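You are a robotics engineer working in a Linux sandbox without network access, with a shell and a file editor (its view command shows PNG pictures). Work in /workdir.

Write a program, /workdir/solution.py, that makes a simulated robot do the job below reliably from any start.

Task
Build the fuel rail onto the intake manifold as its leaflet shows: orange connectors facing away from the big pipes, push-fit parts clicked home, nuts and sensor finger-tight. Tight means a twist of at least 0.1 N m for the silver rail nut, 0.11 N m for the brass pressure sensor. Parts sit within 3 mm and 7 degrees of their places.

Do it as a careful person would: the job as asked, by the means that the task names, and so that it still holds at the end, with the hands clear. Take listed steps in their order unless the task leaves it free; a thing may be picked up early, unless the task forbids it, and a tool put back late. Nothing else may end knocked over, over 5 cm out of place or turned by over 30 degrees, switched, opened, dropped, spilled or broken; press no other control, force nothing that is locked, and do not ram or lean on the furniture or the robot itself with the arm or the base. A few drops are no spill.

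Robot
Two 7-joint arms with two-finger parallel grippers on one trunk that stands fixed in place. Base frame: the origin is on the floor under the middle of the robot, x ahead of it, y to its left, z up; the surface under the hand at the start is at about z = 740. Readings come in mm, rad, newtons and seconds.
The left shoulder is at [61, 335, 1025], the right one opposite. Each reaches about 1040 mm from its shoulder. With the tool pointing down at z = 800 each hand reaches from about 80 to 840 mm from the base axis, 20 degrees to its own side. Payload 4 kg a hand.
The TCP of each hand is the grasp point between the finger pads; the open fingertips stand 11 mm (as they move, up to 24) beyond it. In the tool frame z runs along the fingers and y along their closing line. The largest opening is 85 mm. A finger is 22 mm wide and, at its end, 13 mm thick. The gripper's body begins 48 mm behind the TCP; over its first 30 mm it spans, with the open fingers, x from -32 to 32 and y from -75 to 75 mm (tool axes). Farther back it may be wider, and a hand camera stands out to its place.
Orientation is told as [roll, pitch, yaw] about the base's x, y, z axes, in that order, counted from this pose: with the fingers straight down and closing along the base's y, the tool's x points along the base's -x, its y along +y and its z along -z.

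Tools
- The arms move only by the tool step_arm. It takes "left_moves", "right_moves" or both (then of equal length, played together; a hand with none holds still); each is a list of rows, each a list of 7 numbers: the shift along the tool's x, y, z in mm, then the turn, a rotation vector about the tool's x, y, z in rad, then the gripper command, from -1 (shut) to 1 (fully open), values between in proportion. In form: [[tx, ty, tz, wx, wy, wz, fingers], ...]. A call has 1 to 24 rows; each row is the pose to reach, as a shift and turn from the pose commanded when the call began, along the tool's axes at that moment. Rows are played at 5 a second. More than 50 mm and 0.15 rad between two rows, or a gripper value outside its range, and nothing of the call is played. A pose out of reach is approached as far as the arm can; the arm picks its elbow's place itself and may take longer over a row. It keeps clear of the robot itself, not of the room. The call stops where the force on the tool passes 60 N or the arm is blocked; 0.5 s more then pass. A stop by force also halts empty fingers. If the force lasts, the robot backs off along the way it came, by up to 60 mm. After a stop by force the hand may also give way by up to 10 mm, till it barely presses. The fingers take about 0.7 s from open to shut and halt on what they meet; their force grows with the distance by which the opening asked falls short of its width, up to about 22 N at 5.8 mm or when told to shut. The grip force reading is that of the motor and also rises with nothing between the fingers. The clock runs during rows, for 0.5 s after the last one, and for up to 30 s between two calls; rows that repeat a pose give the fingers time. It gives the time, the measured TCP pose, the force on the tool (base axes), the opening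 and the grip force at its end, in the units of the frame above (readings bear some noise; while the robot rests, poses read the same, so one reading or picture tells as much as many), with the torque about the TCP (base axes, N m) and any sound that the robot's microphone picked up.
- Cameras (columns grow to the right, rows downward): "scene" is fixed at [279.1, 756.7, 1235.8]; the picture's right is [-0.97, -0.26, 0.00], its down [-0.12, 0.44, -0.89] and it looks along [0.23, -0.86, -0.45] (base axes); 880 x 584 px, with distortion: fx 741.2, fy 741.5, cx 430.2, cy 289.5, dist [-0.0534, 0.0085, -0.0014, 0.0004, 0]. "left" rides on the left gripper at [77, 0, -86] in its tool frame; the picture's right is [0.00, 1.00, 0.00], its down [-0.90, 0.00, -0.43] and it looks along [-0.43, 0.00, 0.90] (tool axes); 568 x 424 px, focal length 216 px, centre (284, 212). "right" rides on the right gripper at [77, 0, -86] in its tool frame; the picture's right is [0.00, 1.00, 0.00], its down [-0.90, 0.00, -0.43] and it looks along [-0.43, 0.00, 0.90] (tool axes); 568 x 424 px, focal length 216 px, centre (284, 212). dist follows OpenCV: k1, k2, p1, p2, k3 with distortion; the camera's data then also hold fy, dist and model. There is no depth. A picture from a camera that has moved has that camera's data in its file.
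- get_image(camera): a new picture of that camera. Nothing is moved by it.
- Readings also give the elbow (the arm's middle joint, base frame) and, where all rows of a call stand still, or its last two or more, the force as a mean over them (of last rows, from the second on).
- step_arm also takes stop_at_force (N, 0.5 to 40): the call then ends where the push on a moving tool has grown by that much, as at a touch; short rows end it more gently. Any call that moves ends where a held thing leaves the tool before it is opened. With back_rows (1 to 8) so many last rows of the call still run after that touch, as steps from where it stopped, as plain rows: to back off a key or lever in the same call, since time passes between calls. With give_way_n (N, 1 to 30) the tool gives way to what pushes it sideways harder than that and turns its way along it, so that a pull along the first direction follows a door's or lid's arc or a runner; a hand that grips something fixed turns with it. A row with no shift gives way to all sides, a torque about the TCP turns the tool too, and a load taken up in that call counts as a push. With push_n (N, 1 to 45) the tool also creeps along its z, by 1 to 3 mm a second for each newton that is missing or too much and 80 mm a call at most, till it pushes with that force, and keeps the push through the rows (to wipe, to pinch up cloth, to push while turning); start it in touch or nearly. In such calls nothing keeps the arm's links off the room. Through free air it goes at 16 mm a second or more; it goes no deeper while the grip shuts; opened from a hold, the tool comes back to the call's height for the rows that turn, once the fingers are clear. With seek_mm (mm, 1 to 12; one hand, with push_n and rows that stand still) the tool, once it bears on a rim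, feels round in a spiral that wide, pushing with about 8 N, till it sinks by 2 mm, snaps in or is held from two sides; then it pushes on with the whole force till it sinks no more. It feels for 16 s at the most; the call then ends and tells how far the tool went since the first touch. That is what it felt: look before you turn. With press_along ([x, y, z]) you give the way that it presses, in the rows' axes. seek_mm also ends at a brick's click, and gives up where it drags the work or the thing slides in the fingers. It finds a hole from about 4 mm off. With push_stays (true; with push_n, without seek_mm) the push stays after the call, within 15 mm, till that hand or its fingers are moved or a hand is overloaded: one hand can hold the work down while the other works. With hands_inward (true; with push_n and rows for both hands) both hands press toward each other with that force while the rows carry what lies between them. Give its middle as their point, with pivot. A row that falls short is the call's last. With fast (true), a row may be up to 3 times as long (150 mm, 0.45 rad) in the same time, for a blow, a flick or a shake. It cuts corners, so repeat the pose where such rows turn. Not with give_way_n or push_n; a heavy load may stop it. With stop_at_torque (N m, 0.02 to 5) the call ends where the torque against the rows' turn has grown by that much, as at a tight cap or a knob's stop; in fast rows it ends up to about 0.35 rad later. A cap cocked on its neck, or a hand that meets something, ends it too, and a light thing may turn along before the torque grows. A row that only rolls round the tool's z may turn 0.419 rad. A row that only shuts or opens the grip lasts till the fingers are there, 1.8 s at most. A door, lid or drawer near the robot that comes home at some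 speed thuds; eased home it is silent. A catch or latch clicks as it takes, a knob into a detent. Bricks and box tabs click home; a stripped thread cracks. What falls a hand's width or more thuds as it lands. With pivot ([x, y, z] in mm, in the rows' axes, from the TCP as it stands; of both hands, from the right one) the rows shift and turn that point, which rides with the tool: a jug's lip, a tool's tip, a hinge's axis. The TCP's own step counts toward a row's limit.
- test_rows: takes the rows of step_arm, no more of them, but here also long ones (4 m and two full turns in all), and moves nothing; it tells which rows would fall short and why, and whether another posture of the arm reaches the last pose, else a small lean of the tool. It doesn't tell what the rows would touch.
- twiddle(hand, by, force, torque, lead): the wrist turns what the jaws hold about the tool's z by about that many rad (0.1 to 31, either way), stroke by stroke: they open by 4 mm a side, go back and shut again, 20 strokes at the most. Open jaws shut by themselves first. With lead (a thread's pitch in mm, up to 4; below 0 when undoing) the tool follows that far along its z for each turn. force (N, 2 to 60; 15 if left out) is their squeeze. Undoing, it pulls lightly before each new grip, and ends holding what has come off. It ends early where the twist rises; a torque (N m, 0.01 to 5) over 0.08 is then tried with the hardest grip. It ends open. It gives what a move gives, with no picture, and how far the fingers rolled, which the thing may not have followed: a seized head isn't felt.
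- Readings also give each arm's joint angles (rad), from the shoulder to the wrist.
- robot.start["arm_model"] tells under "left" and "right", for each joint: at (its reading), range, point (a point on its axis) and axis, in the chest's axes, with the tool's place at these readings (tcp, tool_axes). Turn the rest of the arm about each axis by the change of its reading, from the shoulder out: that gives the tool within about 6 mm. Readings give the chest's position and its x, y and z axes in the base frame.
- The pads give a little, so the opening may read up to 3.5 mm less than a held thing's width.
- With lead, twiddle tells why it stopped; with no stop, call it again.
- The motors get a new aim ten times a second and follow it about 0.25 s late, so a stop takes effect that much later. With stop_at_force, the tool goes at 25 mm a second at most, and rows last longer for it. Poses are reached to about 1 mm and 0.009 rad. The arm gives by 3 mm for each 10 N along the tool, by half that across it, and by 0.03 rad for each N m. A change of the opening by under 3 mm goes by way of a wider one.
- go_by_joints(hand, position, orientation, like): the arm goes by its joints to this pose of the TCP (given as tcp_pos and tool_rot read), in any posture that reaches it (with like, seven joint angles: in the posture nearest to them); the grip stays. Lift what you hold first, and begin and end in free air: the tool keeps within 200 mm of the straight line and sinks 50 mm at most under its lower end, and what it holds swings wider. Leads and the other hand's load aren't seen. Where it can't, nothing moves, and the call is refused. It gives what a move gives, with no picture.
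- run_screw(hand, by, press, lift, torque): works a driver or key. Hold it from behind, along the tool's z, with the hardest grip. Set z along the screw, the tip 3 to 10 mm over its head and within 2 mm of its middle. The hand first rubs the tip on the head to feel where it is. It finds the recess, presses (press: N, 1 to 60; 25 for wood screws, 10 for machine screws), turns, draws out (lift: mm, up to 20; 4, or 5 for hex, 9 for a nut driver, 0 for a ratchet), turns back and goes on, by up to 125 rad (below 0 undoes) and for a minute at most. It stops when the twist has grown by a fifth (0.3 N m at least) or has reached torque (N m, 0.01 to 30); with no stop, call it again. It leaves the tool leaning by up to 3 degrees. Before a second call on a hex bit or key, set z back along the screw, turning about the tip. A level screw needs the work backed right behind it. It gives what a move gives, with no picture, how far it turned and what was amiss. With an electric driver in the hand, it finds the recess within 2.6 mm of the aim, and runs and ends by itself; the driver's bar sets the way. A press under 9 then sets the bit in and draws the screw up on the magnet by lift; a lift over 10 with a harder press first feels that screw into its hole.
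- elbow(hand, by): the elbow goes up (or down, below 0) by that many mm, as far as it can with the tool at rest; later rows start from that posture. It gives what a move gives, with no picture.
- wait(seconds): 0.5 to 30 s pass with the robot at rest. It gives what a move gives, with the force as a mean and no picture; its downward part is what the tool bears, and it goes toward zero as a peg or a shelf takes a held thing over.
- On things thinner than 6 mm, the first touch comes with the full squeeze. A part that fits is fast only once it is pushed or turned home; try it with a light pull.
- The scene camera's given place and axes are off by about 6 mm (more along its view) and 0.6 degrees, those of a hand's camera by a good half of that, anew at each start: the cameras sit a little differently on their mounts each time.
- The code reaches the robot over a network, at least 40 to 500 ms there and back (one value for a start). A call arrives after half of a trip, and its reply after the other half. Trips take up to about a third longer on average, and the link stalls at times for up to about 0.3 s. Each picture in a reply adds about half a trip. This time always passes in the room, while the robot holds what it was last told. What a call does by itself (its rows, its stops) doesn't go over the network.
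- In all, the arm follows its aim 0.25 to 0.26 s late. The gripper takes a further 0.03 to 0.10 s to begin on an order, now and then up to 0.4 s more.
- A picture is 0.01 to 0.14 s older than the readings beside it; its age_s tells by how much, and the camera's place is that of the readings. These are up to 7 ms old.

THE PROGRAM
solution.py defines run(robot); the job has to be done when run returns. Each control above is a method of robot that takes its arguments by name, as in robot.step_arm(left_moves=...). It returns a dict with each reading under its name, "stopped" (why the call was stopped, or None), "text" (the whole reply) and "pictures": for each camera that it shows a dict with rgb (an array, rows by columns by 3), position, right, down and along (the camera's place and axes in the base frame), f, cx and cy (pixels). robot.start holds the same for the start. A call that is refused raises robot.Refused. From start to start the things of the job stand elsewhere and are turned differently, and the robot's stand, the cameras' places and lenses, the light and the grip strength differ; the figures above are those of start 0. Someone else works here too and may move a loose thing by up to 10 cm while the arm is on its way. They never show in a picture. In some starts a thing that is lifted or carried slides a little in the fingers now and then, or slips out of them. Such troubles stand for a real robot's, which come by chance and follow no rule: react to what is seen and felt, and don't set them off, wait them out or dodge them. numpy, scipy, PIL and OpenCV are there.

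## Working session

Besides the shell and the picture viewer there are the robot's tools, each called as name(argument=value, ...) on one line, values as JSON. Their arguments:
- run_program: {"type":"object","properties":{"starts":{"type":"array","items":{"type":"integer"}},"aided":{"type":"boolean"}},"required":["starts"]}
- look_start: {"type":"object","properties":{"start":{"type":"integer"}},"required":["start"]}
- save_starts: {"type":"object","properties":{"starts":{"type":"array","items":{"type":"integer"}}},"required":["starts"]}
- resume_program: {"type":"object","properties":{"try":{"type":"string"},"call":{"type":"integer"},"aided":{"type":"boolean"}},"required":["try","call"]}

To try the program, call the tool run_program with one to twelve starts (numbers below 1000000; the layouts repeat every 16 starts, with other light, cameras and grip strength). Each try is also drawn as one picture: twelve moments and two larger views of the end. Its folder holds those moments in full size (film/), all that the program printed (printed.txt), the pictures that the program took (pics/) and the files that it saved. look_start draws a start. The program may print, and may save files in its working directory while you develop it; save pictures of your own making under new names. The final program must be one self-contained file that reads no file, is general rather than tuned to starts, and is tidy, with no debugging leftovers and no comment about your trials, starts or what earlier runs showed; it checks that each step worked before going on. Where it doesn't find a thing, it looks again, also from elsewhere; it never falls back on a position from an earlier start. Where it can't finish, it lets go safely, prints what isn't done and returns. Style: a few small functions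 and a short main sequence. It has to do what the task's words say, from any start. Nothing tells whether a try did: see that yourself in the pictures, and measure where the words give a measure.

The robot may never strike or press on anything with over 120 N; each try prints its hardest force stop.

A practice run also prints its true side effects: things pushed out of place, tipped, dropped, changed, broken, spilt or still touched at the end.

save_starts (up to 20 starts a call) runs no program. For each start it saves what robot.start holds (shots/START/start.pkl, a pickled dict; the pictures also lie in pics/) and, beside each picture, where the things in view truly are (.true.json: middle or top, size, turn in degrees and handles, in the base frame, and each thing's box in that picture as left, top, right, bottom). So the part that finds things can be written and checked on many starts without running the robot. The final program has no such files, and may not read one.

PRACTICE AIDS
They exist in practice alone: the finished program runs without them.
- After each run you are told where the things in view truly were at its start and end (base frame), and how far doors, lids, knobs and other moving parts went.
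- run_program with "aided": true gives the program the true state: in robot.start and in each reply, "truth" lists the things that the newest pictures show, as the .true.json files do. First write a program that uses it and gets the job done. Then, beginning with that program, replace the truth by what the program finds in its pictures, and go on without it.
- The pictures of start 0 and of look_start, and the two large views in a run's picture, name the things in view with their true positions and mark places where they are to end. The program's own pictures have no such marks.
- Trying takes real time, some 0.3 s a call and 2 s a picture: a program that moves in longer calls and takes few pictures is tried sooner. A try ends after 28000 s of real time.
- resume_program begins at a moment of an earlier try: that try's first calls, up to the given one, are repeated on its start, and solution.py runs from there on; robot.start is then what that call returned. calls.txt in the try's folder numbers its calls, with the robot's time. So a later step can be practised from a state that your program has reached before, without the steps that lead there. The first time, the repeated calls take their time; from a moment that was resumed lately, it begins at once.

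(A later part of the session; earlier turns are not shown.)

```bash
cd /workdir; cat src/d_parts.py src/e_arm.py
```

```text
# ---------------------------------------------------------------- things known by their colours

DICE = np.random.default_rng(0)
DIRECTIONS = Rotation.random(200, DICE).apply([0, 0, 1])
CONNECTOR = np.array([point for point in skin(PARTS["injector"], 1.5) if point[6] == 0])


class Likeness:
    """Tells how well the colours in pictures fit a kind of part at given poses."""

    def __init__(self, kind):
        model, self.groups = MODELS[kind], []
        points, grown = DICE.permutation(skin(model, 1.2)), [piece._replace(half=piece.half + 1.4) for piece in model]
        colours = np.array([model[int(number)].colour for number in points[:, 6]])
        shares = {name: np.mean(colours == name) ** 0.4 for name in sorted(set(colours))}
        for name, share in shares.items():
            share /= sum(shares.values())
            on, normal = np.hsplit(points[colours == name][:int(200 * share), :6], 2)
            around = on + 2.2 * normal
            shown = np.array([(normal @ way).clip(0) * ~hidden(on + 0.1 * normal, 1e4 * way, model)
                              for way in DIRECTIONS])
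            beside = np.array([~hidden(around - 200 * way, 1e4 * way, grown) for way in DIRECTIONS])
            shown, beside = (seen / (seen.sum(1, keepdims=True) + 1) for seen in (shown, beside))
            weights, unseen = np.c_[shown, -0.6 * beside] * share / 255, share * (1 - shown.sum(1)) / 2
            self.groups.append((name, np.float32(np.vstack([on, around]).T), np.float32(weights), unseen))

    def __call__(self, poses, views):
        total = 0
        for view in views:
            seen, (column, row) = np.float32(inv(view.pose) @ poses), view.centre.tolist()
            way = (np.einsum("nij,ni->nj", seen[:, :3, :3], seen[:, :3, 3]) @ DIRECTIONS.T).argmin(1)
            for name, points, weights, unseen in self.groups:
                x, y, z = (seen[:, :3, :3] @ points + seen[:, :3, 3:]).transpose(1, 0, 2)
                pixels = np.stack([x / z * view.focal + column, y / z * view.focal + row], -1)
                total += (sample(view.colours[name], pixels) * weights[way]).sum(1) + unseen[way]
        return total / len(views)


likeness = cache(Likeness)


def resting(kind, places, level):
    """Poses that touch the level, from rows of: x and y of the first piece, yaw, slant and roll."""
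    poses = frames("ZYZ", places[:, 2:])
    poses[:, :2, 3] = places[:, :2] - poses[:, :2, :3] @ MODELS[kind][0].pose[:3, 3]
    poses[:, 2, 3] = level - (poses[:, 2, :3] @ body(kind).T).min(1) + 5 * (kind == "injector") * poses[:, 2, 2] ** 8
    return poses


def search(kind, spot, views, level):
    """Poses near the spot whose colours fit: the best at each slant of rest, and the best that lean on
    something. Each comes with whether it leans."""
    long, rests = kind == "injector", RESTS[kind]
    starts = np.array([(group, *spot[:2], yaw, slant, roll) for group, slant in enumerate([*rests, 0.6, 1.35, 1.8, 2.4])
                       for yaw in np.arange(0, 2 * pi, 0.4 if long else 0.8) for roll in (0, pi)[:1 + long]])
    group, x = starts[:, 0], starts[:, 1:]
    for size, kept in zip((1, 0.8, 0.7, 0.6, 0.5, 0.4, 0.3, 0.25, 0.2, 0.1), (8, 5, 3, 2, 2, 2, 1, 1, 1, 1)):
        steps = DICE.normal(0, size * np.array([5, 5, 0.3, 0.3, 0.5 * long]), (24, *x.shape))
        steps *= DICE.random(steps.shape) < 0.7
        steps[0], steps[:, group < len(rests), 3:] = 0, 0
        fits = likeness(kind)(resting(kind, (x + steps).reshape(-1, 5), level), views).reshape(24, -1)
        x, fits = (x + steps)[fits.argmax(0), np.arange(len(x))], fits.max(0)
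        order, least = np.argsort(-fits), fits.max() - 0.15 - 0.4 * size
        keep = [k for g in set(group) for k in order[group[order] == g][:kept] if fits[k] > least]
        x, fits, group = x[keep], fits[keep], group[keep]
        if fits.max() < 0.4 - 0.25 * size:
            return []
    return list(zip(resting(kind, x, level), group >= len(rests)))


def best_roll(pose, views):
    """An injector's pose, turned round its axis till the connector best covers what is orange."""
    poses, score = pose @ frames("z", np.arange(0, 2 * pi, 0.02)[:, None]), 0
    points, normals = (CONNECTOR[:, k:k + 3] @ poses[:, :3, :3].transpose(0, 2, 1) for k in (0, 3))
    points += pose[:3, 3]
    for view in views:
        pixels, rays = view.project(points), view.eye - points
        areas = (normals * rays).sum(2).clip(0) / norm(rays, axis=2) ** 3 * sample(view.clear, pixels)
        areas[areas > 0] *= ~hidden(points[areas > 0], view.eye, placed(PARTS["injector"][3:6], pose))
        score += (areas * (sample(np.maximum(view.colours["orange"], view.colours["brown"]), pixels) - 127.0)).sum(1)
    return poses[np.argmax(score)]


def polish(kind, pose, views, others, doubt):
    """Refines a part's pose; returns it with how well both its edges and its colours fit."""
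    def rolled(pose):
        return best_roll(pose, views) if kind == "injector" and tilt(pose) < 0.5 else pose

    about = frame(middle(kind, pose))
    pose, agreement = refine(PARTS[kind], rolled(pose), views, np.array(doubt), about, others, (2.5, 1.5, 1.5))
    pose = rolled(pose)
    if kind in ("spacer", "grommet") and pose[2, 2] < 0:
        pose = pose @ frame((0, 0, body(kind)[:, 2].max()), (pi, 0, 0))
    return pose, agreement * likeness(kind)(pose[None], views)[0].clip(0) ** 0.5


def fittest(found):
    """Of pairs of a pose and its fit, the best."""
    return max(found, key=lambda pair: pair[1])


def locate(kind, spot, views, others, level, is_thorough=False):
    """The best pose for a part of this kind at the spot, and its fit."""
    def judged(pose, leans):
        turn = 0.15 if leans or kind == "injector" else 0.003
        pose, fit = polish(kind, pose, views, others, (2, 2, 1 if turn > 0.1 else 0.4, turn, turn, 0.15))
        points = apply(pose, body(kind)[body(kind)[:, 2] > 25 * (kind == "injector")])
        sunk, covered = -clearance(points, others), hidden(points, spot + (0, 0, 1000), others).mean()
        oddness = leans * (0.16 if abs(pose[2, 2]) > 0.97 else 0.06) + 0.04 * (tilt(pose) > 2.5)
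        return pose, fit - oddness - 0.05 * max(sunk - 2, 0) - 0.3 * covered

    around = spot + 12 * np.array([(0, 0, 0), (1, 0, 0), (-1, 0, 0), (0, 1, 0), (0, -1, 0)])
    views = [view for view in views if sample(view.clear, view.project(around)[None]).all()]
    if not views:
        return frame(spot), 0
    views.sort(key=lambda view: norm(view.eye - spot) + 200 * hidden(spot[None], view.eye, others)[0])
    views, jolts = (views, 150) if is_thorough else (views[:4], 0)
    others = near([spot + share * (view.eye - spot) for view in views for share in (0, 0.2, 0.4)] + [spot], others, 50)
    upright = [(resting(kind, np.array([(*spot[:2], 0, 0, 0)]), level)[0], False)] * (kind != "injector")
    best = fittest([(frame(spot), 0), *(judged(*start) for start in upright + search(kind, spot, views, level))])
    for size in np.linspace(1, 0.2, jolts):
        if 0.15 < best[1] < 0.55:
            about = frame(middle(kind, best[0]))
            pose = about @ frame(*DICE.normal(0, size * np.array([[2.5], [0.7]]), (2, 3))) @ inv(about) @ best[0]
            best = fittest([best, judged(raised(pose, level - apply(pose, body(kind))[:, 2].min()), True)])
    return best


def patches(kind, views, floor):
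    """Spots over the floor's points where a telling colour of the part shows in about its size, the
    clearest first."""
    for colour, radius, height in PATCHES[kind]:
        plan, total, count = floor + np.float32([0, 0, height]), 0, 1e-20
        for view in views:
            pixels = view.project(plan)
            weight = sample(view.clear, pixels) * (((plan - np.float32(view.eye))[..., :2] ** 2).sum(2) + 4e4) ** -2
            total, count = total + sample(view.colours[colour], pixels) * weight / 255, count + weight
        heat, wide = (cv2.GaussianBlur(total / count, (0, 0), k * radius) for k in (0.7, 1.6))
        if kind == "nut":
            heat += 0.6 * hole_map(views, floor + np.float32([0, 0, 11]), 4)
        yield from peaks(heat - 0.8 * wide, plan, 0.1 if colour in ("black", "silver") else 0.04)


def unexplained_silver(view, solids):
    """For each pixel: above 0 where it shows silver that none of the solids accounts for, below 0 where
    it shows none."""
    pixels = np.mgrid[2:view.rgb.shape[1]:4, 2:view.rgb.shape[0]:4].T
    ends = apply(view.pose, 900 * np.dstack([(pixels - view.centre) / view.focal, np.ones(pixels.shape[:2])]))
    known = hidden(ends.reshape(-1, 3), view.eye, [piece._replace(half=piece.half + 3) for piece in solids])
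    most = np.float32(np.where(known, 40, 255)).reshape(pixels.shape[:2]).repeat(4, 0).repeat(4, 1)
    return view.clear * np.minimum(view.colours["silver"] * np.float32(1.5) - 127, most)


def search_rail(views, bench, solids):
    """Poses for a rail that may lie any way up on the solids; each is the best of its sort by colour."""
    def lying(rows):
        poses = frames("ZYX", rows[:, 2:])
        poses[:, :2, 3] = rows[:, :2] + bench[:2, 3]
        points = some @ poses[:, :3, :3].transpose(0, 2, 1) + poses[:, None, :3, 3]
        poses[:, 2, 3] = np.sort(relief.lack(points.reshape(-1, 3)).reshape(len(rows), -1))[:, -6]
        return poses

    for view in views:
        view.colours["steel"] = unexplained_silver(view, solids + placed(BORDERS, bench))
    relief, some = Relief(solids, bench[2, 3], [0]), DICE.permutation(body("rail"))[:400]
    rows = DICE.uniform((-100, -150, -pi, 0, -pi), (280, 150, pi, 0, pi), (8000, 5))
    for size, kept in zip(np.geomspace(2, 0.1, 12), (100, 60, 40, *[30] * 6, 25, 20, 16)):
        rows = rows[np.argsort(-likeness("rail")(lying(rows), views))]
        sorts = np.c_[rows[:, :2], rows[:, 2::2] % (2 * pi)] // (50, 300, 0.8, 0.5)
        best = rows[np.sort(np.unique(sorts, axis=0, return_index=True)[1])[:kept]]
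        steps = DICE.normal(0, size * np.array([8, 15, 0.1, 0.03, 0.4]), (30, *best.shape))
        steps *= DICE.random(steps.shape) < 0.6
        steps[0], steps[1:6, :, 2], steps[1:6, :, 4] = 0, pi, DICE.uniform(-pi, pi, (5, len(best)))
        rows = (best + steps).reshape(-1, 5)
    return lying(best)


# ---------------------------------------------------------------- the arms

NO_LOAD = np.empty((0, 3))


def tool(at, yaw, lean=(0, 0)):
    """A tool pose: fingers down, camera towards `yaw`, then the wrist leant towards x and y."""
    return frame(at, (-lean[1], lean[0], 0)) @ frame(turn=(0, 0, yaw)) @ frame(turn=(pi, 0, 0))


def heading(poses):
    camera = poses[..., :2, 0] + poses[..., :2, 2] * poses[..., 2, :1] / (1.000001 - poses[..., 2, 2:3])
    return np.arctan2(camera[..., 1], camera[..., 0])


def tool_terms(pose):
    """The arguments of tool() for this pose, in one row."""
    return np.r_[pose[:3, 3], heading(pose), -pose[:2, 2] * (pi - tilt(pose)) / (norm(pose[:2, 2]) + 1e-12)]


@cache
def hand_skin(*widths):
    """Points all over the hand at these openings."""
    return np.vstack([skin(model[part], gap)[:, :3] for model in map(hand_model, widths)
                      for part, gap in ((slice(4), 2.5), (slice(4, 12), 5), (slice(12, None), 10))])


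class Arm:
    HAND, POSTURE = 310, [-0.45, 0.12, 0, 1.68, 0, 1.34, 0.47]

    def __init__(self, robot, side):
        self.robot, self.side, self.sign = robot, side, 1 if side == "left" else -1
        self.shoulder = np.array([60, 335 * self.sign, 1025])
        self.home = tool((380, 490 * self.sign, 1060), 0)
        self.mount, self.opening, self.heard = np.eye(4), 85, ""
        self.note(robot.start)

    def note(self, reply, aim=None):
        """Takes in a reply. The aim that rows count from is drawn towards the pose measured."""
        def reading(name):
            return reply[f"{self.side}_{name}"]

        self.pose = frame(reading("tcp_pos"))
        turn = Rotation.from_euler("xyz", reading("tool_rot")) * Rotation.from_euler("y", pi)
        self.pose[:3, :3] = turn.as_matrix()
        self.width, self.joints = reading("gripper_width"), reading("joint angles")
        self.heard += str(reply.get("heard"))
        if aim is None or reply["stopped"] or "out of reach" in reply["text"] or apart(aim, self.pose) > 6:
            self.aim = self.pose
        else:
            error = inv(aim) @ self.pose
            self.aim = aim @ frame(0.3 * error[:3, 3], 0.3 * rotvec(error))
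        log_reply(self, reply)  #DEV
        return reply

    def call(self, control, **arguments):
        try:
            return control(**arguments)
        except self.robot.Refused as refusal:
            raise Trouble(f"the robot refused: {refusal}") from refusal

    def is_parked(self):
        return apart(self.pose, self.home) < 15

    def is_holding(self):
        return self.opening == 0 and self.width > 4

    def stretch(self, poses):
        """From the shoulder to the wrist."""
        return poses[..., :3, 3] - self.HAND * poses[..., :3, 2] - self.shoulder

    def bearing(self, poses):
        return np.arctan2(self.stretch(poses)[..., 1], self.stretch(poses)[..., 0])

    def strain(self, poses):
        """How awkward poses are for this arm; infinite where they are out of reach."""
        length, bearing = norm(self.stretch(poses), axis=-1), self.bearing(poses)
        twist = abs(wrap(heading(poses) - bearing))
        within = (length > 300) & (length < 710) & (bearing * self.sign > -1.2)
        within &= twist < 2.75 - 0.4 * (pi - tilt(poses))
        return np.where(within, 0.04 * twist ** 2 + ((length - 480) / 400) ** 2 + ((length - 500) / 260) ** 4, np.inf)

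    def eased(self, pose):
        """The pose, with the wrist leant towards the shoulder as far as the arm's length asks."""
        for _ in range(30):
            if norm(self.stretch(pose)) < 718:
                break
            axis = np.cross(pose[:3, 2], self.stretch(pose))
            pose = pose @ frame(turn=0.015 * axis @ pose[:3, :3] / norm(axis))
        return pose

    def path(self, goals, step):
        """Poses from here through the goals in straight lines, turning the way the wrist allows."""
        def unwound(pose, middle):
            terms = tool_terms(pose)
            terms[3] = middle + wrap(terms[3] - middle)
            return terms

        path = [unwound(self.aim, self.bearing(self.aim) - self.sign * self.joints[6])]
        for goal in map(self.eased, goals):
            change = unwound(goal, self.bearing(goal)) - path[-1]
            count = int(max(norm(change[:3]) / step, (abs(change[3]) + norm(change[4:])) / 0.13)) + 1
            path += list(np.linspace(path[-1], path[-1] + change, count + 1)[1:])
        return [tool(terms[:3], terms[3], terms[4:]) for terms in path[1:]]

    def play(self, poses, **options):
        steps = [inv(self.aim) @ pose for pose in poses]
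        rows = [[*map(float, (*step[:3, 3], *rotvec(step), self.opening / 42.5 - 1))] for step in steps]
        return self.note(self.call(self.robot.step_arm, **{f"{self.side}_moves": rows}, **options), poses[-1])

    def go(self, *goals, step=45, **options):
        """Moves through the goals; returns why it stopped early, if it did."""
        path = self.path(goals, step)
        for first in range(0, len(path), 24):
            reply = self.play(path[first:first + 24], **options)
            if reply["stopped"] or "out of reach" in reply["text"]:
                return reply["stopped"] or "out of reach"

    def feel(self, goal, force, step=5):
        """Moves slowly till the push grows by this force; returns how far above the goal it ends."""
        stopped = self.go(goal, step=step, stop_at_force=force)
        if stopped and "force" not in stopped:
            raise Trouble(stopped)
        return self.pose[2, 3] - goal[2, 3]

    def vantage(self, pose, relief, load=NO_LOAD):
        """The pose, raised till the hand, at any opening, and its load have room."""
        pose = self.eased(pose)
        return raised(pose, relief.lack(apply(pose, np.vstack([hand_skin(0, 40, 85), load]))).max(initial=0))

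    def travel(self, goal, relief, load=NO_LOAD):
        """Goes up, across and down to the goal, as low as the relief allows for the hand and its load.
        The hand crosses upright, since a leaning one may flip the wrist over."""
        points = np.vstack([hand_skin(round(self.width)), load])
        for is_retry in (False, True):
            if is_retry or not (len(load) or -1.4 < self.joints[2] < 0.8):
                self.unwind()
            way = [self.aim, goal]
            if apart(*way) > 60 or norm(rotvec(inv(self.aim) @ goal)) > 0.2:
                way[1:1] = [tool(pose[:3, 3], heading(pose)) for pose in way if tilt(pose) < pi - 0.25]
            height = max(pose[2, 3] + relief.lack(apply(pose, points)).max() for pose in self.path(way, 15))
            way = [raised(pose, max(height - pose[2, 3], 0)) for pose in way] + [goal]
            turns = [pose for last, pose in zip([self.aim, *way], way) if norm(pose - last) > 0.05]
            stopped = self.go(*np.repeat(turns, 2, 0), step=25 if is_retry or len(load) else 45)
            if stopped and stopped != "out of reach":
                raise Trouble(f"the {self.side} hand did not get through: {stopped}")
            if apart(self.pose, goal) < 6:
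                return
        raise OutOfReach(f"the {self.side} hand fell short")

    def unwind(self):
        """Goes home and takes the usual posture there, with the elbow up and the wrist bent down."""
        log("UNWIND", self.side, self.joints)  #DEV
        self.go(raised(self.aim, self.home[2, 3] - self.aim[2, 3]))
        self.go(self.home)
        self.note(self.call(self.robot.go_by_joints, hand=self.side, position=self.home[:3, 3].tolist(),
                            orientation=[0, 0, pi], like=self.POSTURE))

    def grip(self, opening):
        if opening != self.opening:
            self.opening, aim = opening, self.aim
            self.play([aim])
            self.aim = aim

    def twiddle(self, angle):
        """Screws on what is between the fingers; tells whether it came tight."""
        reply = self.note(self.call(self.robot.twiddle, hand=self.side, by=angle, lead=PITCH, torque=TIGHT))
        self.opening = self.width
        return "torque asked for" in str(reply["stopped"])

    def look(self):
        reply = self.robot.get_image(camera=self.side)
        picture, self.heard = reply["pictures"][self.side], self.heard + str(reply.get("heard"))
        reply.get("heard") and log("  HEARD IN LOOK", reply["heard"])  #DEV
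        log_view(self, picture)  #DEV
        return View(picture, self.mount, placed(hand_model(self.width), self.pose))
```

```bash
cd /workdir; cat src/f_plan.py src/g_bench.py
```

```text
# ---------------------------------------------------------------- planning grasps

Thing = namedtuple("Thing", "kind pose")
Move = namedtuple("Move", "arm hold width goal tightness")
TURNS = np.arange(24) * pi / 12
SPUN = frames("z", TURNS[:, None])
SPARE, TOUCHING, BACK = 8, 20, frame((0, 0, -35))


def is_toppled(thing):
    return thing.kind == "rail" and tilt(thing.pose) > 0.3


def awkwardness(tools, thing):
    """The cost of a hand's slant; infinite if it leans too far or closes too steeply for the thing."""
    lean, cant, most = pi - tilt(tools), abs(tools[..., 2, 1]), 0.8 if is_toppled(thing) else 0.55
    return np.where((lean < 1.1) & (cant < most), 0.5 * lean + 0.4 * lean ** 2 + 2 * cant, np.inf)


def before(pose, by=25):
    """From where the fingers slide in to a grasp: as nearly from above as the plane of the pads allows."""
    way = pose[2, :3] * (1, 0, 1)
    return pose @ frame(by * way / norm(way))


def cheapest(costs, surcharge):
    """The index with about the least cost plus surcharge, or None, and that sum. Works out few surcharges."""
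    best, least = None, TOUCHING
    for index in np.argsort(costs):
        if costs[index] + 0.1 >= least:
            break
        if (total := costs[index] + surcharge(index)) < least:
            best, least = index, total
    return best, least


def even_terms(thing):
    """Evenly spaced grasps, as rows of: which grip, spin round it, lean, and shift along and into the pads."""
    rows = []
    for rank, (spot, _, _, spins) in enumerate(GRIPS[thing.kind]):
        x, y = (thing.pose @ spot)[2, :2]
        rows += product([rank], spins or np.arctan2(y, x) + TURNS, TURNS, (0, -6, 6), [0])
    rows = np.array(rows)
    if is_toppled(thing):
        rows = np.vstack([rows[rows[:, 3] == 0] + (0, spin, 0, 0, into) for spin in (-0.09, 0, 0.09) for into in (0, -5)])
    return rows[grasps(thing, rows)[2] < np.inf]


def grasps(thing, terms):
    """For rows of terms: the tool's poses in the thing's frame, the widths and the costs."""
    rank, spin, lean, along, into = terms.T
    spots, widths, depths = (np.array([grip[k] for grip in GRIPS[thing.kind]])[rank.astype(int)] for k in range(3))
    holds = spots @ frames("ZYX", np.c_[spin, lean, pi + 0 * spin])
    holds[:, :3, 3] += along[:, None] * holds[:, :3, 0] + (into + depths - fingertip(widths))[:, None] * holds[:, :3, 2]
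    return holds, widths, awkwardness(thing.pose @ holds, thing) + 0.3 * rank + 0.06 * np.hypot(along, into)


class Planner:
    """Finds grasps that keep the hand clear of the solids, both where a thing is and where it goes."""

    def __init__(self, bench, solids):
        self.arms, self.failed = bench.arms, bench.failed_grasps
        self.relief, self.known = Relief(solids, bench.level, (0, 1, 2, 3, 5)), {}

    def tightness(self, pose, width):
        """The cost of the lack of room round the open hand; over TOUCHING by how much of it would touch."""
        key = (*np.round(pose[:3] * [50, 50, 50, 3]).flat, width)
            for stride in (15, 1):
                lack = self.relief.lack(apply(pose, hand_skin(min(width + SPARE, 85))[::stride]))
                if lack[0].max() > 0:
                    break
            touch = (stride * lack[0].clip(0, 4).sum()) ** 0.5 / 4
            self.known[key] = TOUCHING + touch if touch else (1.5, 0.8, 0.4, 0.2, 0)[(lack[1:].max(1) < 0).sum()]

    def pick_cost(self, thing, hold, width):
        """The tightness of a grasp and of the way in to it, and more if one like it has just failed."""
        pose = thing.pose @ hold
        cost = self.tightness(pose, width)
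        if cost < TOUCHING and abs(pose[2, 1]) > 0.05:
            cost = max(cost, self.tightness(before(pose), width))
        fouls = cost < TOUCHING and clearance(apply(inv(hold), body(thing.kind)), hand_model(width)[:6]) < -0.7
        alike = np.array([pose[:3, 1] @ failed[:3, 1] for failed in self.failed if apart(pose, failed) < 25])
        return cost + TOUCHING * fouls + (2 * alike ** 8 + alike ** 7).sum()

    def difficulty(self, thing, terms):
        """The cost of the best of these grasps."""
        holds, widths, costs = grasps(thing, terms)
        return cheapest(costs, lambda k: self.pick_cost(thing, holds[k], widths[k]))[1]

    def options(self, thing):
        """Yields the terms of the even grasps if they will do, then with others bred from them."""
        brood = [even_terms(thing)]
        if is_toppled(thing) or thing.kind in PARTS and self.difficulty(thing, brood[0]) < 0.75:
            yield brood[0]
        has_spins = np.array([bool(grip[3]) for grip in GRIPS[thing.kind]])
        for size in (1, 1, 0.7, 0.7, 0.5, 0.3):
            costs = [cost + (cost < np.inf and self.pick_cost(thing, hold, width))
                     for hold, width, cost in zip(*grasps(thing, brood[-1]))]
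            ranked, ranks = brood[-1][np.argsort(costs)], range(len(has_spins))
            terms = np.vstack([ranked[ranked[:, 0] == rank][:40 // len(ranks)] for rank in ranks]).repeat(10, 0)
            steps = size * DICE.normal(0, (0, 0.1, 0.1, 2, 2), terms.shape)
            steps[has_spins[terms[:, 0].astype(int)], 1] = 0
            brood.append((terms + steps).clip((0, -99, -99, -8.5, -3), (9, 99, 99, 8.5, 8)))
        yield np.vstack(brood)

    def move(self, thing, terms, goals):
        """The easiest move of the thing to one of the goals by one of these grasps, or None."""
        @cache
        def at_start(pick):
            return self.pick_cost(thing, holds[pick], widths[pick])

        def at_both_ends(index):
            _, pick, goal = np.unravel_index(index, totals.shape)
            if at_start(pick) >= TOUCHING:
                return TOUCHING
            return at_start(pick) + max(self.tightness(ends[pick, goal] @ way, widths[pick]) for way in (frame(), BACK))

        firm = FIRM if thing.kind in PARTS else 1
        terms = terms[(terms[:, 0] < firm) | (abs(tilt(goals[0]) - tilt(thing.pose)) < 0.6)]
        if not len(terms):
            return None
        holds, widths, costs = grasps(thing, terms)
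        ends = np.array(goals) @ holds[:, None]
        totals = np.array([(costs + arm.strain(thing.pose @ holds) + 0.1 * arm.is_parked())[:, None]
                           + awkwardness(ends, thing) + 0.5 * arm.strain(raised(ends, 30)) for arm in self.arms])
        best, _ = cheapest(totals.ravel(), at_both_ends)
        if best is not None:
            side, pick, goal = np.unravel_index(best, totals.shape)
            return Move(self.arms[side], holds[pick], widths[pick], goals[goal], at_start(pick))


# ---------------------------------------------------------------- what lies where

RACK_VIEWS = [((-30, 45, 170), 0), ((0, 130, 150), -pi / 2), ((0, -40, 150), pi / 2), ((50, 45, 170), 0, (-0.4, 0)),
              ((-45, 45, 140), 0, (0.55, 0))]
SURVEY = {"left": [(-105, 60), (30, 60), (170, 80), (150, 250), (20, 250), (-105, 240)],
          "right": [(-105, -90), (30, -90), (170, -80), (130, -240), (20, -240), (-105, -240)]}


def pieces_of(things):
    return [piece for kind, pose in things for piece in placed(MODELS[kind], pose)]


def is_sure(kind, fit):
    """Whether a likeness is good enough; black and silver are common, so such things need more."""
    return fit > (0.4 if kind in ("grommet", "nut", "rail") else 0.3)


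class Bench:
    """Keeps track of the things by looking at them with the two hands."""

    def __init__(self, robot):
        self.arms = [Arm(robot, "left"), Arm(robot, "right")]
        self.pose, self.manifold, self.loose, self.fitted = frame((420, 50, 740)), None, [], []
        self.failed_grasps, self.reliefs = [], {}

    @property
    def level(self):
        return self.pose[2, 3]

    def assembly(self):
        return MANIFOLD + pieces_of(self.fitted)

    def missing(self, kind):
        """The seats for this kind that are still empty."""
        return [frame(place) for place in STEPS[kind].seats
                if all(thing.kind != kind or norm(thing.pose[:3, 3] - place) > 5 for thing in self.fitted)]

    def count(self, sound):
        return sum(arm.heard.count(sound) for arm in self.arms)

    def unclicked(self):
        """How many of the fitted push-fit parts have been heard to pop out and not to snap in again."""
        return sum(STEPS[kind].fastening == "click" for kind, _ in self.fitted) - self.count("snap") + self.count("pop")

    def is_by_seat(self, thing):
        """Whether a loose thing is stuck on its way to a seat."""
        offsets = [(inv(self.manifold @ seat) @ thing.pose)[:3, 3] for seat in self.missing(thing.kind)]
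        return any(norm(offset[:2]) < 8 and offset[2] > -4 for offset in offsets)

    def is_new(self, kind, pose):
        """Whether no thing of this kind, loose or fitted, is known to be there."""
        known = self.loose + [Thing(thing.kind, self.manifold @ thing.pose) for thing in self.fitted]
        return all(other.kind != kind or norm(middle(kind, pose) - middle(*other)) > 10 for other in known)

    def but(self, *things):
        """The loose things other than these."""
        return [other for other in self.loose if all(other is not thing for thing in things)]

    def solids(self, *without):
        """The things and the fixtures. Till the manifold is found, a block stands for it."""
        if self.manifold is None:
            return placed([*FIXTURES, block(0, 285, -260, 260, 125)], self.pose)
        return placed(FIXTURES, self.pose) + placed(self.assembly(), self.manifold) + pieces_of(self.but(*without))

    def obstacles(self, *without):
        """The solids, and the neighbours' kit where no part lies in its place."""
        points = np.vstack([apply(pose, body(kind)) for kind, pose in self.loose] + [np.zeros(3)])
        kit = [piece for piece in placed(KIT, self.pose) if clearance(points, [piece]) > -3]
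        return self.solids(*without) + kit

    def relief(self):
        """What the hands keep over on their way: all that is known, and room for unseen small parts."""
        solids = self.obstacles()
        key = np.array([piece.pose for piece in solids]).tobytes()
        if key not in self.reliefs:
            self.reliefs = {key: Relief(solids, self.level + 40, [13])}
        return self.reliefs[key]

    def travel(self, arm, goal, *load):
        """Parks the other arm, then takes this one to the goal."""
        for other in self.arms:
            if other is not arm and not other.is_parked():
                other.travel(other.home, self.relief())
        arm.travel(goal, self.relief(), *load)

    def set_fingers(self, arm, opening):
        """Changes the empty hand's opening, high enough to touch nothing."""
        if opening != arm.opening and apart(free := arm.vantage(arm.aim, self.relief()), arm.aim) > 5:
            arm.go(free, step=25)
        arm.grip(opening)

    def look_from(self, arm, poses):
        """Pictures from the poses, each raised till the hand has room, or from as near as the arm gets."""
        views = []
        for pose in poses:
            with suppress(OutOfReach):
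                self.travel(arm, arm.vantage(pose, self.relief()))
            views.append(arm.look())
        return views

    def calibrate(self):
        """Finds the rack, and measures on it the bench's pose and how each camera sits."""
        views, holes = [], [(RACK_TOP, 5.5, [(0, y) for y in RACK_HOLES])]
        for spot in ((370, 100), (440, 220), (440, -20), (300, 100)):
            views += self.look_from(self.arms[0], [tool((*spot, 1000), 0)])
            found, score = find_by_holes(holes, views, self.pose, 0, 5, np.arange(-0.5, 0.5, 0.008))
            if score > 0.6:
                break
        else:
            raise Trouble("the rack was not found")
        self.pose = found
        for arm in self.arms:
            for shift in (0, 20, -20):
                views = self.look_from(arm, [self.pose @ frame((0, shift, 0)) @ tool(*terms) for terms in RACK_VIEWS])
                mount, pose, agreement = calibrate(views, self.pose)
                log("CALIBRATED", mount[:3, 3], pstr(pose), agreement)  #DEV
                if agreement > 0.6 and norm(mount[:3, 3]) < 20:
                    break
            else:
                raise Trouble(f"the {arm.side} camera could not be calibrated")
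            arm.mount, self.pose = mount, pose

    def survey(self, offset=0):
        """Looks over the whole bench and finds anew all that is not fitted yet."""
        views = []
        for arm in sorted(self.arms, key=Arm.is_parked):
            self.set_fingers(arm, 85)
            spots = np.add(SURVEY[arm.side], offset)
            views += self.look_from(arm, [self.pose @ tool((*spot, 165), 0) for spot in spots])
        self.find_manifold(views)
        self.loose = list(filter(self.is_by_seat, self.loose))
        if self.wanted("rail"):
            self.find_rail(views)
        kinds = ("injector", "damper", "sensor", "spacer", "cap", "grommet", "nut")
        for is_raised, kind in product((False, True), kinds):
            if self.wanted(kind):
                self.find_parts(kind, views, is_raised)
        log("SURVEY", pstr(self.manifold), *(f"\n   {k} {pstr(p)}" for k, p in self.loose))  #DEV

    def wanted(self, kind):
        """How many of this kind are neither fitted nor found."""
        return len(self.missing(kind)) - sum(thing.kind == kind for thing in self.loose)

    def fit_manifold(self, pose, views, others=()):
        return refine(self.assembly(), pose, views, np.array([2, 2, 0.2, 0.001, 0.001, 0.02]), others=others)

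    def follow_manifold(self, views, others):
        """Takes up the little that the manifold has slid; `others` may hide it in part."""
        pose, agreement = self.fit_manifold(self.manifold, views, others)
        log("  manifold", (inv(self.manifold) @ pose)[:3, 3], 1000 * rotvec(inv(self.manifold) @ pose)[2], agreement)  #DEV
        if agreement < 0.35:
            raise Trouble("the manifold is not where it was")
        self.manifold = pose

    def find_manifold(self, views):
        pose, _ = find_by_holes([(52, 18, [(x, 42) for x in BOSSES])], views, self.pose, 0)
        poses = [pose, pose @ frame((0, 84, 0), (0, 0, pi))] + [self.manifold] * (self.manifold is not None)
        pose, agreement = fittest(self.fit_manifold(pose, views) for pose in poses)
        log("manifold agreement", agreement)  #DEV
        if agreement < 0.45:
            raise Trouble("the manifold was not found")
        self.manifold = pose

    def fit_rail(self, pose, views, slack=1):
        doubt, others = slack * np.array([2, 2, 1, 0.03, 0.005, 0.02]), placed(self.assembly(), self.manifold)
        return refine(RAIL, pose, views, doubt, others=others, reaches=(6,) * (slack > 1) + (4, 3, 2, 1.5))

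    def find_rail(self, views):
        holes = [(20, 5.6, [(x, 0) for x in PORTS]), (9.7, 4.5, [(x, STUD_Y) for x in STUDS])]
        pose, fit = fittest(self.fit_rail(find_by_holes(holes, views, self.pose, z)[0], views) for z in (22, 34))
        log("rail agreement", fit)  #DEV
        for guess in search_rail(views, self.pose, self.solids()) if fit < 0.55 else ():
            nearest = sorted(views, key=lambda view: norm(view.eye - guess[:3, 3]))[:5]
            pose, fit = fittest([(pose, fit), self.fit_rail(guess, nearest, 4)])
        log("rail search", fit)  #DEV
        if is_sure("rail", fit):
            self.loose.append(Thing("rail", pose))

    def locate(self, kind, spot, views, others, is_thorough=False):
        """The best pose and fit for a part at the spot, on the bench or on top of what is under it."""
        tops = [top for piece in others if (top := corners(piece)[:, 2].max()) < spot[2] + 10
                and clearance([*spot[:2], top], [piece]) < 2]
        levels = {self.level, max(tops, default=self.level)}
        pose, fit = fittest(locate(kind, spot, views, others, level, is_thorough) for level in levels)
        return pose, fit - 0.15 * (clearance(middle(kind, pose), placed(KIT, self.pose)) < 0)

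    def find_parts(self, kind, views, is_raised):
        """Adds the best likenesses of this kind to the loose things, as many as are still wanted. They are
        sought at the bench's level or on top of the solids."""
        found, solids, floor = [], self.solids(), floor_plan(self.pose, 0)
        if is_raised:
            floor[..., 2] += Relief(solids, self.level, [3]).lack(floor.reshape(-1, 3)).reshape(floor.shape[:2]) - 3
        for spot in patches(kind, views, floor):
            taken = [piece for pose, fit in found if fit > 0.4 for piece in placed(PARTS[kind][:1], pose)]
            is_free = clearance(spot, solids) > (-6 if kind == "injector" else 1) and clearance(spot, taken) > 5
            if is_free and spot[0] > self.pose[0, 3] - 165:
                pose, fit = self.locate(kind, spot, views, solids)
                found.append((pose, fit * self.is_new(kind, pose)))
            if sum(is_sure(kind, fit - 0.12) for _, fit in found) >= self.wanted(kind) or len(found) > 25:
                break
        for pose, fit in sorted(found, key=lambda found: -found[1]):
            if is_sure(kind, fit) and self.wanted(kind) and self.is_new(kind, pose):
                self.loose.append(Thing(kind, pose))
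                log("  found", kind, fit)  #DEV

    def close_views(self, arm, spot, yaw):
        """Three pictures of the spot from near by, with the camera on a side that sees it."""
        def trio(index):
            above = tool((*spot[:2], max(spot[2] + 55, self.level + 80)), yaws[index])
            return [arm.vantage(above @ frame(shift), relief) for shift in ((0, -60, 0), (0, 60, 0), (30, 0, 0))]

        def drawback(index):
            return sum(2 * hidden(spot[None], apply(pose, CAMERA), solids)[0] + (pose[2, 3] - spot[2]) / 150 - 0.35
                       for pose in trio(index))

        yaws, relief = yaw + TURNS[::3], self.relief()
        solids = [piece for piece in near(spot, self.solids(), 150) if clearance(spot, [piece]) > 4]
        twists = abs(wrap(yaws - arm.bearing(tool(spot, 0))))
        return self.look_from(arm, trio(cheapest(0.3 * abs(wrap(yaws - yaw)) + 9 * (twists > 2.6), drawback)[0]))

    def recognise(self, thing, views):
        """The thing's pose and fit in these views; it is sought afresh unless it is where it was."""
        kind, others = thing.kind, self.solids(thing)
        if kind == "rail":
            return self.fit_rail(thing.pose, views)
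        spot = apply(thing.pose, PARTS[kind][0].pose[:3, 3])
        turn = 0.003 if kind != "injector" and abs(thing.pose[2, 2]) > 0.999 else 0.1
        pose, fit = polish(kind, thing.pose, views, near(spot, others, 100), (2, 2, 1, turn, turn, 0.2))
        if fit > 0.6 or self.is_by_seat(thing):
            return pose, fit
        return fittest([(pose, fit - 0.01), self.locate(kind, spot, views, others, True)])

    def examine(self, thing, arm, yaw):
        """Looks closely at a loose thing and its neighbours; returns the thing as it truly lies."""
        spot = middle(*thing)
        views = self.close_views(arm, spot, yaw)
        pose, fit = self.recognise(thing, views)
        if fit < 0.5:
            views += self.close_views(arm, spot, heading(arm.pose) + pi)
            pose, fit = self.recognise(thing, views)
        log("EXAMINE", thing.kind, pstr(thing.pose), "->", pstr(pose), fit)  #DEV
        self.loose = self.but(thing)
        if not is_sure(thing.kind, fit):
            raise Trouble(f"no {thing.kind} lies where one was seen")
        self.loose.append(Thing(thing.kind, pose))
        for index, other in enumerate(self.loose[:-1]):
            if other.kind != "rail" and clearance(spot, pieces_of([other])) < 30:
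                pose, fit = self.recognise(other, views)
                self.loose[index] = Thing(other.kind, pose) if fit > 0.4 else other
                log("  neighbour", other.kind, pstr(other.pose), "->", pstr(pose), fit)  #DEV
        return self.loose[-1]

    def inspect(self, arm, kind, seat):
        """Looks for a thing on its seat, from more sides for an injector's turn or if it is not plainly there.
        Adds it to the loose things as it is found, and tells whether it sits as it should."""
        def sight(views, heights):
            self.follow_manifold(views, pieces_of([thing]))
            poses, others = (raised(self.manifold @ seat, height) for height in heights), self.solids(thing)
            pose, fit = fittest(self.fit_rail(pose, views) if kind == "rail" else
                                polish(kind, pose, views, others, (0.4, 0.4, 2, 0.03, 0.03, 0.2)) for pose in poses)
            off = inv(self.manifold @ seat) @ pose
            log("CHECK", kind, len(views), pstr(off), fit, self.unclicked())  #DEV
            slant = norm(rotvec(off)) if kind in KEYED else tilt(off)
            return pose, fit > 0.25 and norm(off[:3, 3]) < 2.5 and slant < 0.075

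        thing = Thing(kind, self.manifold @ seat)
        self.loose.append(thing)
        pose, sits = sight([arm.look()], [0])
        if not sits or kind == "injector":
            views = self.close_views(arm, middle(*thing), np.arctan2(-self.manifold[1, 1], -self.manifold[0, 1]))
            pose, sits = sight(views, range(0, STEPS[kind].entry + 3, 3))
        self.loose[-1] = Thing(kind, pose)
        return sits
```

```bash
cd /workdir; cat src/h_job.py
```

```text
# ---------------------------------------------------------------- routes

def rail_places(bench, thing, roll):
    """Free places along the bench for the rail at this roll, the nearest first; a toppled one may turn round."""
    yaws = np.copysign(pi / 2, thing.pose[1, 0]) * np.array([1, -1][:1 + is_toppled(thing)])
    turns, solids = frames("ZX", [(yaw, roll) for yaw in yaws]), bench.obstacles(thing)
    height = -apply(turns[0], body("rail"))[:, 2].min()
    spots = product((-60, 230, 242), range(-60, 61, 30), [height])
    poses = sorted((bench.pose @ frame(spot) @ turn for spot in spots for turn in turns),
                   key=lambda pose: apart(pose, thing.pose))
    return [pose for pose in poses if clearance(apply(pose, body("rail")), solids) > 2.5]


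def stopovers(bench, thing):
    """Groups of poses for putting a thing down on the way: upright ones first, then lying ones."""
    kind, solids = thing.kind, bench.obstacles(thing)
    if kind == "rail":
        return [[pose] for pose in rail_places(bench, thing, 0)]
    spots, places = apply(bench.pose, list(product((-85, -65), range(-190, 220, 20), [5]))), []
    merit = distances(spots, solids).min(0).clip(None, 60) - abs(spots[:, 1]) / 20
    for _ in range(3):
        places.append(spots[merit.argmax(), :2])
        merit[norm(spots[:, :2] - places[-1], axis=1) < 90] = -np.inf
    rolls = (0, pi) if kind == "injector" else TURNS
    groups = [[(*place, yaw, 0, 0) for yaw in TURNS] for place in places if kind != "injector"]
    groups += [[(*place, yaw, RESTS[kind][-1], roll) for roll in rolls]
               for place in places for yaw in pi / 4 * np.array([2, 6, 3, 5])]
    groups = [resting(kind, np.array(group), bench.level) for group in groups]
    groups = [group for group in groups if clearance(apply(group[0], body(kind)), solids) > 8]
    holes = [bench.pose @ frame((0, y, RACK_TOP - 10)) for y in RACK_HOLES if kind == "injector"]
    rack = [hole @ turn for hole in holes if clearance(apply(hole, (0, 0, 55)), solids) > 15 for turn in SPUN[::2]]
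    return [rack] + groups if rack else groups


def effort(moves):
    return sum(move.tightness + 0.3 for move in moves) if moves else np.inf


def is_roomy(moves):
    return moves and max(move.tightness for move in moves) < 0.5


def chain(planner, thing, terms, stages, limit):
    """The moves of least effort, if it is below the limit, that take a thing through the stages, each of
    which is a choice of groups of poses."""
    best, (groups, *later) = [], stages
    if thing.kind in KEYED and not later:
        terms = terms[terms[:, 0] == 0]
    for goals in groups:
        if is_roomy(best) or limit < 0.3 * len(stages):
            break
        if move := planner.move(thing, terms, goals):
            there = Thing(thing.kind, move.goal)
            rest = later and chain(planner, there, even_terms(there), later, limit - effort([move]))
            if len(rest) == len(later) and effort([move, *rest]) < limit:
                best, limit = [move, *rest], effort([move, *rest]) - 0.15
    return best


def route(bench, thing):
    """The moves that bring a thing to a seat with the least effort, or none."""
    if is_toppled(thing):
        return righting(bench, thing)
    turns = SPUN[:1] if thing.kind in KEYED else SPUN
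    seats = [[bench.manifold @ seat @ turn for seat in bench.missing(thing.kind) for turn in turns]]
    planner, stops, best = Planner(bench, bench.obstacles(thing)), stopovers(bench, thing), []
    lying = [group for group in stops if tilt(group[0]) > 0.1]
    for terms in planner.options(thing):
        for stages in ([seats], [stops, seats], [lying, stops, seats]):
            best = chain(planner, thing, terms, stages, effort(best) - 0.15) or best
            if is_roomy(best):
                return best
    return best


def righting(bench, thing):
    """The moves that bring a toppled rail nearer to upright, if need be by way of a roomier place; or none."""
    planner = Planner(bench, bench.obstacles(thing))
    rolls = RIGHTING_ROLLS if tilt(thing.pose) > 1.75 else RIGHTING_ROLLS[:2]
    better = [places for roll in rolls if (places := rail_places(bench, thing, roll))]
    roomier = [[pose] for roll in TOPPLED_ROLLS for pose in rail_places(bench, thing, roll)]
    plans = (chain(planner, thing, terms, stages, np.inf)
             for terms in planner.options(thing) for stages in ([better], [roomier, better]))
    return next(filter(None, plans), [])


def aside(bench, thing):
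    """A move that takes a thing to a stopover, or None."""
    planner = Planner(bench, bench.obstacles(thing))
    groups = [group for group in stopovers(bench, thing) if apart(group[0], thing.pose) > 50]
    moves = (planner.move(thing, terms, group) for terms in planner.options(thing) for group in groups)
    return next(filter(None, moves), None)


def difficulty(bench, thing, solids):
    planner = Planner(bench, solids)
    return planner.difficulty(thing, next(planner.options(thing)))


def blockers(bench, thing):
    """The loose parts without which the thing would be much easier to take, the nearest first."""
    def gap(other):
        return distances(apply(thing.pose, body(thing.kind)), pieces_of([other])).min()

    close = sorted((other for other in bench.but(thing) if other.kind in PARTS and gap(other) < 60), key=gap)
    aim = difficulty(bench, thing, bench.obstacles(thing)) - 0.7
    if not close or difficulty(bench, thing, bench.obstacles(thing, *close)) > aim:
        return []
    return [other for other in close if difficulty(bench, thing, bench.obstacles(thing, other)) < aim] or close


# ---------------------------------------------------------------- handling

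# Rounds of small sideways offsets at which a thing is tried in its hole.
NUDGES = [[(0, 0)] * 2 + [(r * np.cos(a), r * np.sin(a)) for a in np.arange(count) * 2 * pi / count + r]
          for r, count in ((0.9, 4), (1.7, 7), (2.6, 9))]


def take(bench, thing, move):
    """Picks the thing up; returns its pose in the tool's frame."""
    arm, at = move.arm, thing.pose @ move.hold
    log("TAKE", thing.kind, arm.side, move.width, "lean", np.degrees(pi - tilt(at)), np.degrees(pi - tilt(move.goal @ move.hold)), "T", move.tightness, pstr(move.goal))  #DEV
    bench.set_fingers(arm, min(move.width + SPARE, 85))
    bench.travel(arm, raised(before(at), 20))
    arm.go(before(at), before(at, 8), step=5, stop_at_force=4)
    if arm.feel(at, 4, 2) > 2.5:
        raise Trouble(f"the fingers met something beside the {thing.kind}")
    arm.grip(0)
    if not move.width - 5 < arm.width < move.width + 2.5:
        raise Trouble(f"the fingers did not shut on the {thing.kind}")
    held = inv(move.hold)
    held[[0, 2], 3] += (inv(arm.pose) @ at)[[0, 2], 3]
    if arm.feel(raised(arm.aim, 30), 15) < -8:
        raise Trouble(f"the {thing.kind} is stuck")
    bench.loose = bench.but(thing)
    return held


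def draw_in(bench, arm, load):
    """Brings a load from near the front edge in over the bench, before it is carried far or high."""
    inner = bench.pose[0, 3] - 40
    if (offset := inner - apply(arm.aim, load)[:, 0].mean()) > 20:
        upright = tool(arm.aim[:3, 3] + (offset, 0, 0), heading(arm.aim))
        bench.travel(arm, arm.vantage(upright, bench.relief(), load), load)


def carry(bench, arm, kind, held, pose):
    """Brings the held thing to the pose and looks at it; returns how it sits in the fingers by then."""
    width = arm.width
    bench.travel(arm, pose @ inv(held), apply(held, body(kind)))
    if arm.width < max(width - 5, 4):
        raise Trouble(f"the {kind} slipped out")
    view = arm.look()
    about = frame(apply(arm.pose, (0, 0, 18)), rotvec(arm.pose))
    doubt = np.array([1, 1, 1, 0.03, 0.02, 0.02] if kind == "rail" else [0.5, 0.1, 4, 0.005, 0.08, 0.005])
    seen, agreement = refine(MODELS[kind], arm.pose @ held, [view], doubt, about, view.hand[:8], (6, 4, 2, 1.5))
    change = inv(about) @ seen @ inv(arm.pose @ held) @ about
    log("  inhand", change[:3, 3], np.degrees(rotvec(change)), agreement)  #DEV
    is_in_full_view = kind in KEYED and held[2, 2] < -0.9
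    has_slid = norm(change[:3, 3]) > 2 or norm(rotvec(change)) > 0.08
    return inv(arm.pose) @ seen if (is_in_full_view or has_slid) and agreement > 0.35 else held, view


def enter(bench, arm, kind, held, pose, entry, inside, pace=1.5):
    """Brings the held thing to `entry` above the pose and lowers it, pecking round until it gets below
    `inside`. Returns the tool's pose for where it went in."""
    is_seat = bench.is_by_seat(Thing(kind, pose))
    for nudges in NUDGES:
        held, view = carry(bench, arm, kind, held, raised(pose, entry + 8))
        if is_seat:
            seat = inv(bench.manifold) @ pose
            bench.follow_manifold([view], view.hand[:8] + placed(MODELS[kind], arm.pose @ held))
            pose = bench.manifold @ seat
        height = entry
        for nudge in nudges:
            goal = frame((*nudge, 0)) @ pose @ inv(held)
            arm.go(raised(goal, height + 2))
            height = arm.feel(raised(goal, -1), 3, pace) - 1
            log("  peck", np.array(nudge), height, (arm.pose @ held - pose)[:2, 3])  #DEV
            if height < inside:
                return goal
            arm.go(raised(arm.aim, 3))
    raise Trouble(f"the {kind} found no way in")


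def let_go(arm, width):
    arm.grip(min(width + SPARE, 85))
    arm.feel(arm.aim @ BACK, 10)


def put_down(bench, kind, held, move):
    """Puts the held thing down; an injector in the rack then drops to the bottom of its hole."""
    entry = Relief(bench.obstacles(), bench.level, [1]).lack(apply(move.goal, body(kind))).max(initial=2)
    enter(bench, move.arm, kind, held, move.goal, entry, 6)
    let_go(move.arm, move.width)
    thing = Thing(kind, move.goal.copy())
    if kind == "injector" and tilt(thing.pose) < 0.1 and not bench.is_by_seat(thing):
        thing.pose[2, 3] = bench.level + RACK_TOP - 22
    bench.loose.append(thing)


def press(bench, thing, forces):
    """Pushes on a seated part with the shut fingertips, with each force in turn till something snaps in.
    An injector under the rail is pushed by its connector, towards its foot."""
    spots = [frame((0, 0, body(thing.kind)[:, 2].max()))]
    if thing.kind == "injector" and not bench.missing("rail"):
        spots = [frame((0, -19, 58), (lean, 0, 0)) @ frame((0, -out, 0)) for lean in (0.4, 0.25) for out in (4, 7)]
    ends = np.vstack([thing.pose @ spot @ SPUN[::2] @ frame((0, 0, fingertip(0)), (pi, 0, 0)) for spot in spots])
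    costs = np.array([arm.strain(ends) + 0.1 * arm.is_parked() + np.arange(len(ends)) / 60 for arm in bench.arms])
    planner, snaps = Planner(bench, bench.obstacles()), bench.count("snap")
    best, _ = cheapest(costs.ravel(), lambda k: planner.tightness(ends[k % len(ends)] @ frame((0, 0, -6)), 0))
    log("PRESS", thing.kind, pstr(thing.pose), best, _)  #DEV
    if best is not None:
        arm, end = bench.arms[best // len(ends)], ends[best % len(ends)]
        bench.set_fingers(arm, 0)
        bench.travel(arm, end @ frame((0, 0, -20)))
        arm.feel(end @ frame((0, 0, -4)), 3)
        for force in forces:
            if bench.count("snap") == snaps:
                arm.feel(end @ frame((0, 0, 15)), force, 1)
                log("  press", force, arm.pose[2, 3] - end[2, 3], bench.unclicked())  #DEV
        arm.go(end @ frame((0, 0, -20)))


def secure(bench):
    """Presses the push-fit parts, gently at first, till those that have popped out have snapped in again."""
    for force, (kind, seat) in product((6, 9, 12, 12), bench.fitted):
        if STEPS[kind].fastening == "click" and bench.unclicked() > 0:
            press(bench, Thing(kind, bench.manifold @ seat), [force])


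def screw(arm, kind, pose, height):
    """Turns the part, which stands this high over its seat, by its flats; tells whether it came tight."""
    spot, width, depth, _ = GRIPS[kind][0]
    at = tool(apply(pose @ spot, (0, 0, fingertip(width) - depth)), arm.bearing(arm.pose))
    arm.grip(width + SPARE)
    if tilt(arm.pose) < pi - 0.1:
        arm.go(raised(arm.aim, 25), raised(at, height + 25))
    for stint in range(4):
        arm.feel(raised(at, max(height - stint * 4 * PITCH, 3)), 5)
        if arm.twiddle(4 * 2 * pi):
            log("  tight at", arm.pose[2, 3] - at[2, 3])  #DEV
            return True
    return False


def install(bench, kind, held, move):
    """Fits the held thing to its seat and checks that it is there and fast."""
    arm, (_, *way_in, fastening), seat = move.arm, STEPS[kind], inv(bench.manifold) @ move.goal
    snaps = bench.count("snap")
    goal = enter(bench, arm, kind, held, move.goal, *way_in)
    is_fast = fastening != "thread" or screw(arm, kind, bench.manifold @ seat, arm.pose[2, 3] - goal[2, 3])
    for force in (8, 12):
        if fastening == "click" and bench.count("snap") == snaps:
            arm.feel(raised(goal, -6), force, 1.5)
            log("  push", arm.pose[2, 3] - goal[2, 3])  #DEV
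    let_go(arm, move.width)
    if fastening == "click" and bench.count("snap") == snaps:
        bench.loose.append(Thing(kind, bench.manifold @ seat))
        press(bench, bench.loose[-1], (18, 28, 40))
        bench.loose.pop()
        is_fast = bench.count("snap") > snaps
    if not (bench.inspect(arm, kind, seat) and is_fast):
        raise Trouble(f"the {kind} is not home")
    bench.loose.pop()
    bench.fitted.append(Thing(kind, seat))


def transfer(bench, thing, move, finish):
    """Takes a thing and finishes the move with it. If that fails, the thing is put back and the grasp is marked."""
    bench.failed_grasps.append(thing.pose @ move.hold)
    held = take(bench, thing, move)
    try:
        draw_in(bench, move.arm, apply(held, body(thing.kind)))
        finish(bench, thing.kind, held, move)
    except Trouble:
        if move.arm.is_holding():
            move.arm.feel(raised(move.arm.aim, 30), 25)
            put_down(bench, thing.kind, held, move._replace(goal=thing.pose))
        raise
    bench.failed_grasps = []


def set_aside(bench, thing):
    """Moves a thing to a stopover; tells whether there was a way."""
    move = aside(bench, thing)
    if move:
        thing = bench.examine(thing, move.arm, heading(thing.pose @ move.hold))
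        move = aside(bench, thing)
    if move:
        log("ASIDE", thing.kind)  #DEV
        transfer(bench, thing, move, put_down)
    return bool(move)


# ---------------------------------------------------------------- the job

def make_room(bench):
    """Sets aside a part that would be hard to get at when its turn comes; tells whether there was one."""
    built = []
    for kind, step in STEPS.items():
        built += pieces_of((kind, bench.manifold @ frame(place)) for place in step.seats)
        for thing in bench.loose:
            if thing.kind == kind != "rail" and near(middle(*thing), built, 130):
                later = difficulty(bench, thing, bench.obstacles(*bench.loose) + built)
                if later > 0.9 and later > difficulty(bench, thing, bench.obstacles(thing)) + 0.6:
                    return set_aside(bench, thing)
    return False


def advance(bench, kind):
    """Makes the next move towards fitting a part of this kind; tells whether any is still missing."""
    things = [thing for thing in reversed(bench.loose) if thing.kind == kind]
    if not things:
        raise Trouble(f"no {kind} is in sight")
    plans = ((thing, route(bench, thing)) for thing in sorted(things, key=lambda thing: tilt(thing.pose) > 0.3))
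    thing, moves = next((plan for plan in plans if plan[1]), (things[0], None))
    if moves:
        thing = bench.examine(thing, moves[0].arm, heading(thing.pose @ moves[0].hold))
        moves = route(bench, thing)
    if (not moves or moves[0].tightness > 0.5) and any(set_aside(bench, other) for other in blockers(bench, thing)):
        return True
    if not moves:
        raise Trouble(f"there is no way to move the {kind}")
    transfer(bench, thing, moves[0], put_down if moves[1:] or is_toppled(thing) else install)
    if is_toppled(Thing(kind, moves[0].goal)):
        bench.survey()
    return bool(bench.missing(kind))


def free_hands(bench):
    """Lowers what a hand still holds till it touches, lets go and draws back."""
    for arm in bench.arms:
        if arm.is_holding():
            arm.go(raised(arm.aim, bench.level - arm.pose[2, 3]), step=5, stop_at_force=3)
        if not arm.is_parked():
            arm.grip(min(arm.width + SPARE, 85))
            arm.go(arm.aim @ BACK, step=5, stop_at_force=10)


def repeat(bench, step, *arguments):
    """Repeats a step while it has more to do, looking the bench over again after each setback."""
    setbacks, is_in_doubt = 0, False
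    for _ in range(40):
        try:
            if is_in_doubt:
                free_hands(bench)
                bench.survey(25 * (-1) ** setbacks)
            is_in_doubt = False
            if not step(bench, *arguments):
                return
        except Trouble as trouble:
            setbacks, is_in_doubt = setbacks + 1, True
            log("TROUBLE", trouble)  #DEV
            if setbacks > 7:
                raise
    raise Trouble("the work made no headway")


def run(robot):
    bench = Bench(robot)
    try:
        bench.calibrate()
        repeat(bench, Bench.survey)
        repeat(bench, make_room)
        for kind in STEPS:
            repeat(bench, advance, kind)
            repeat(bench, secure)
        if bench.unclicked() > 0:
            print("Not done: a push-fit part has popped out and was not heard to click home again.")
    except Trouble as trouble:
        print(f"Stopped: {trouble}. Not fitted:", ", ".join(kind for kind in STEPS for _ in bench.missing(kind)))
        with suppress(Trouble):
            free_hands(bench)
    for arm in bench.arms:
        with suppress(Trouble):
            bench.travel(arm, arm.home)
```

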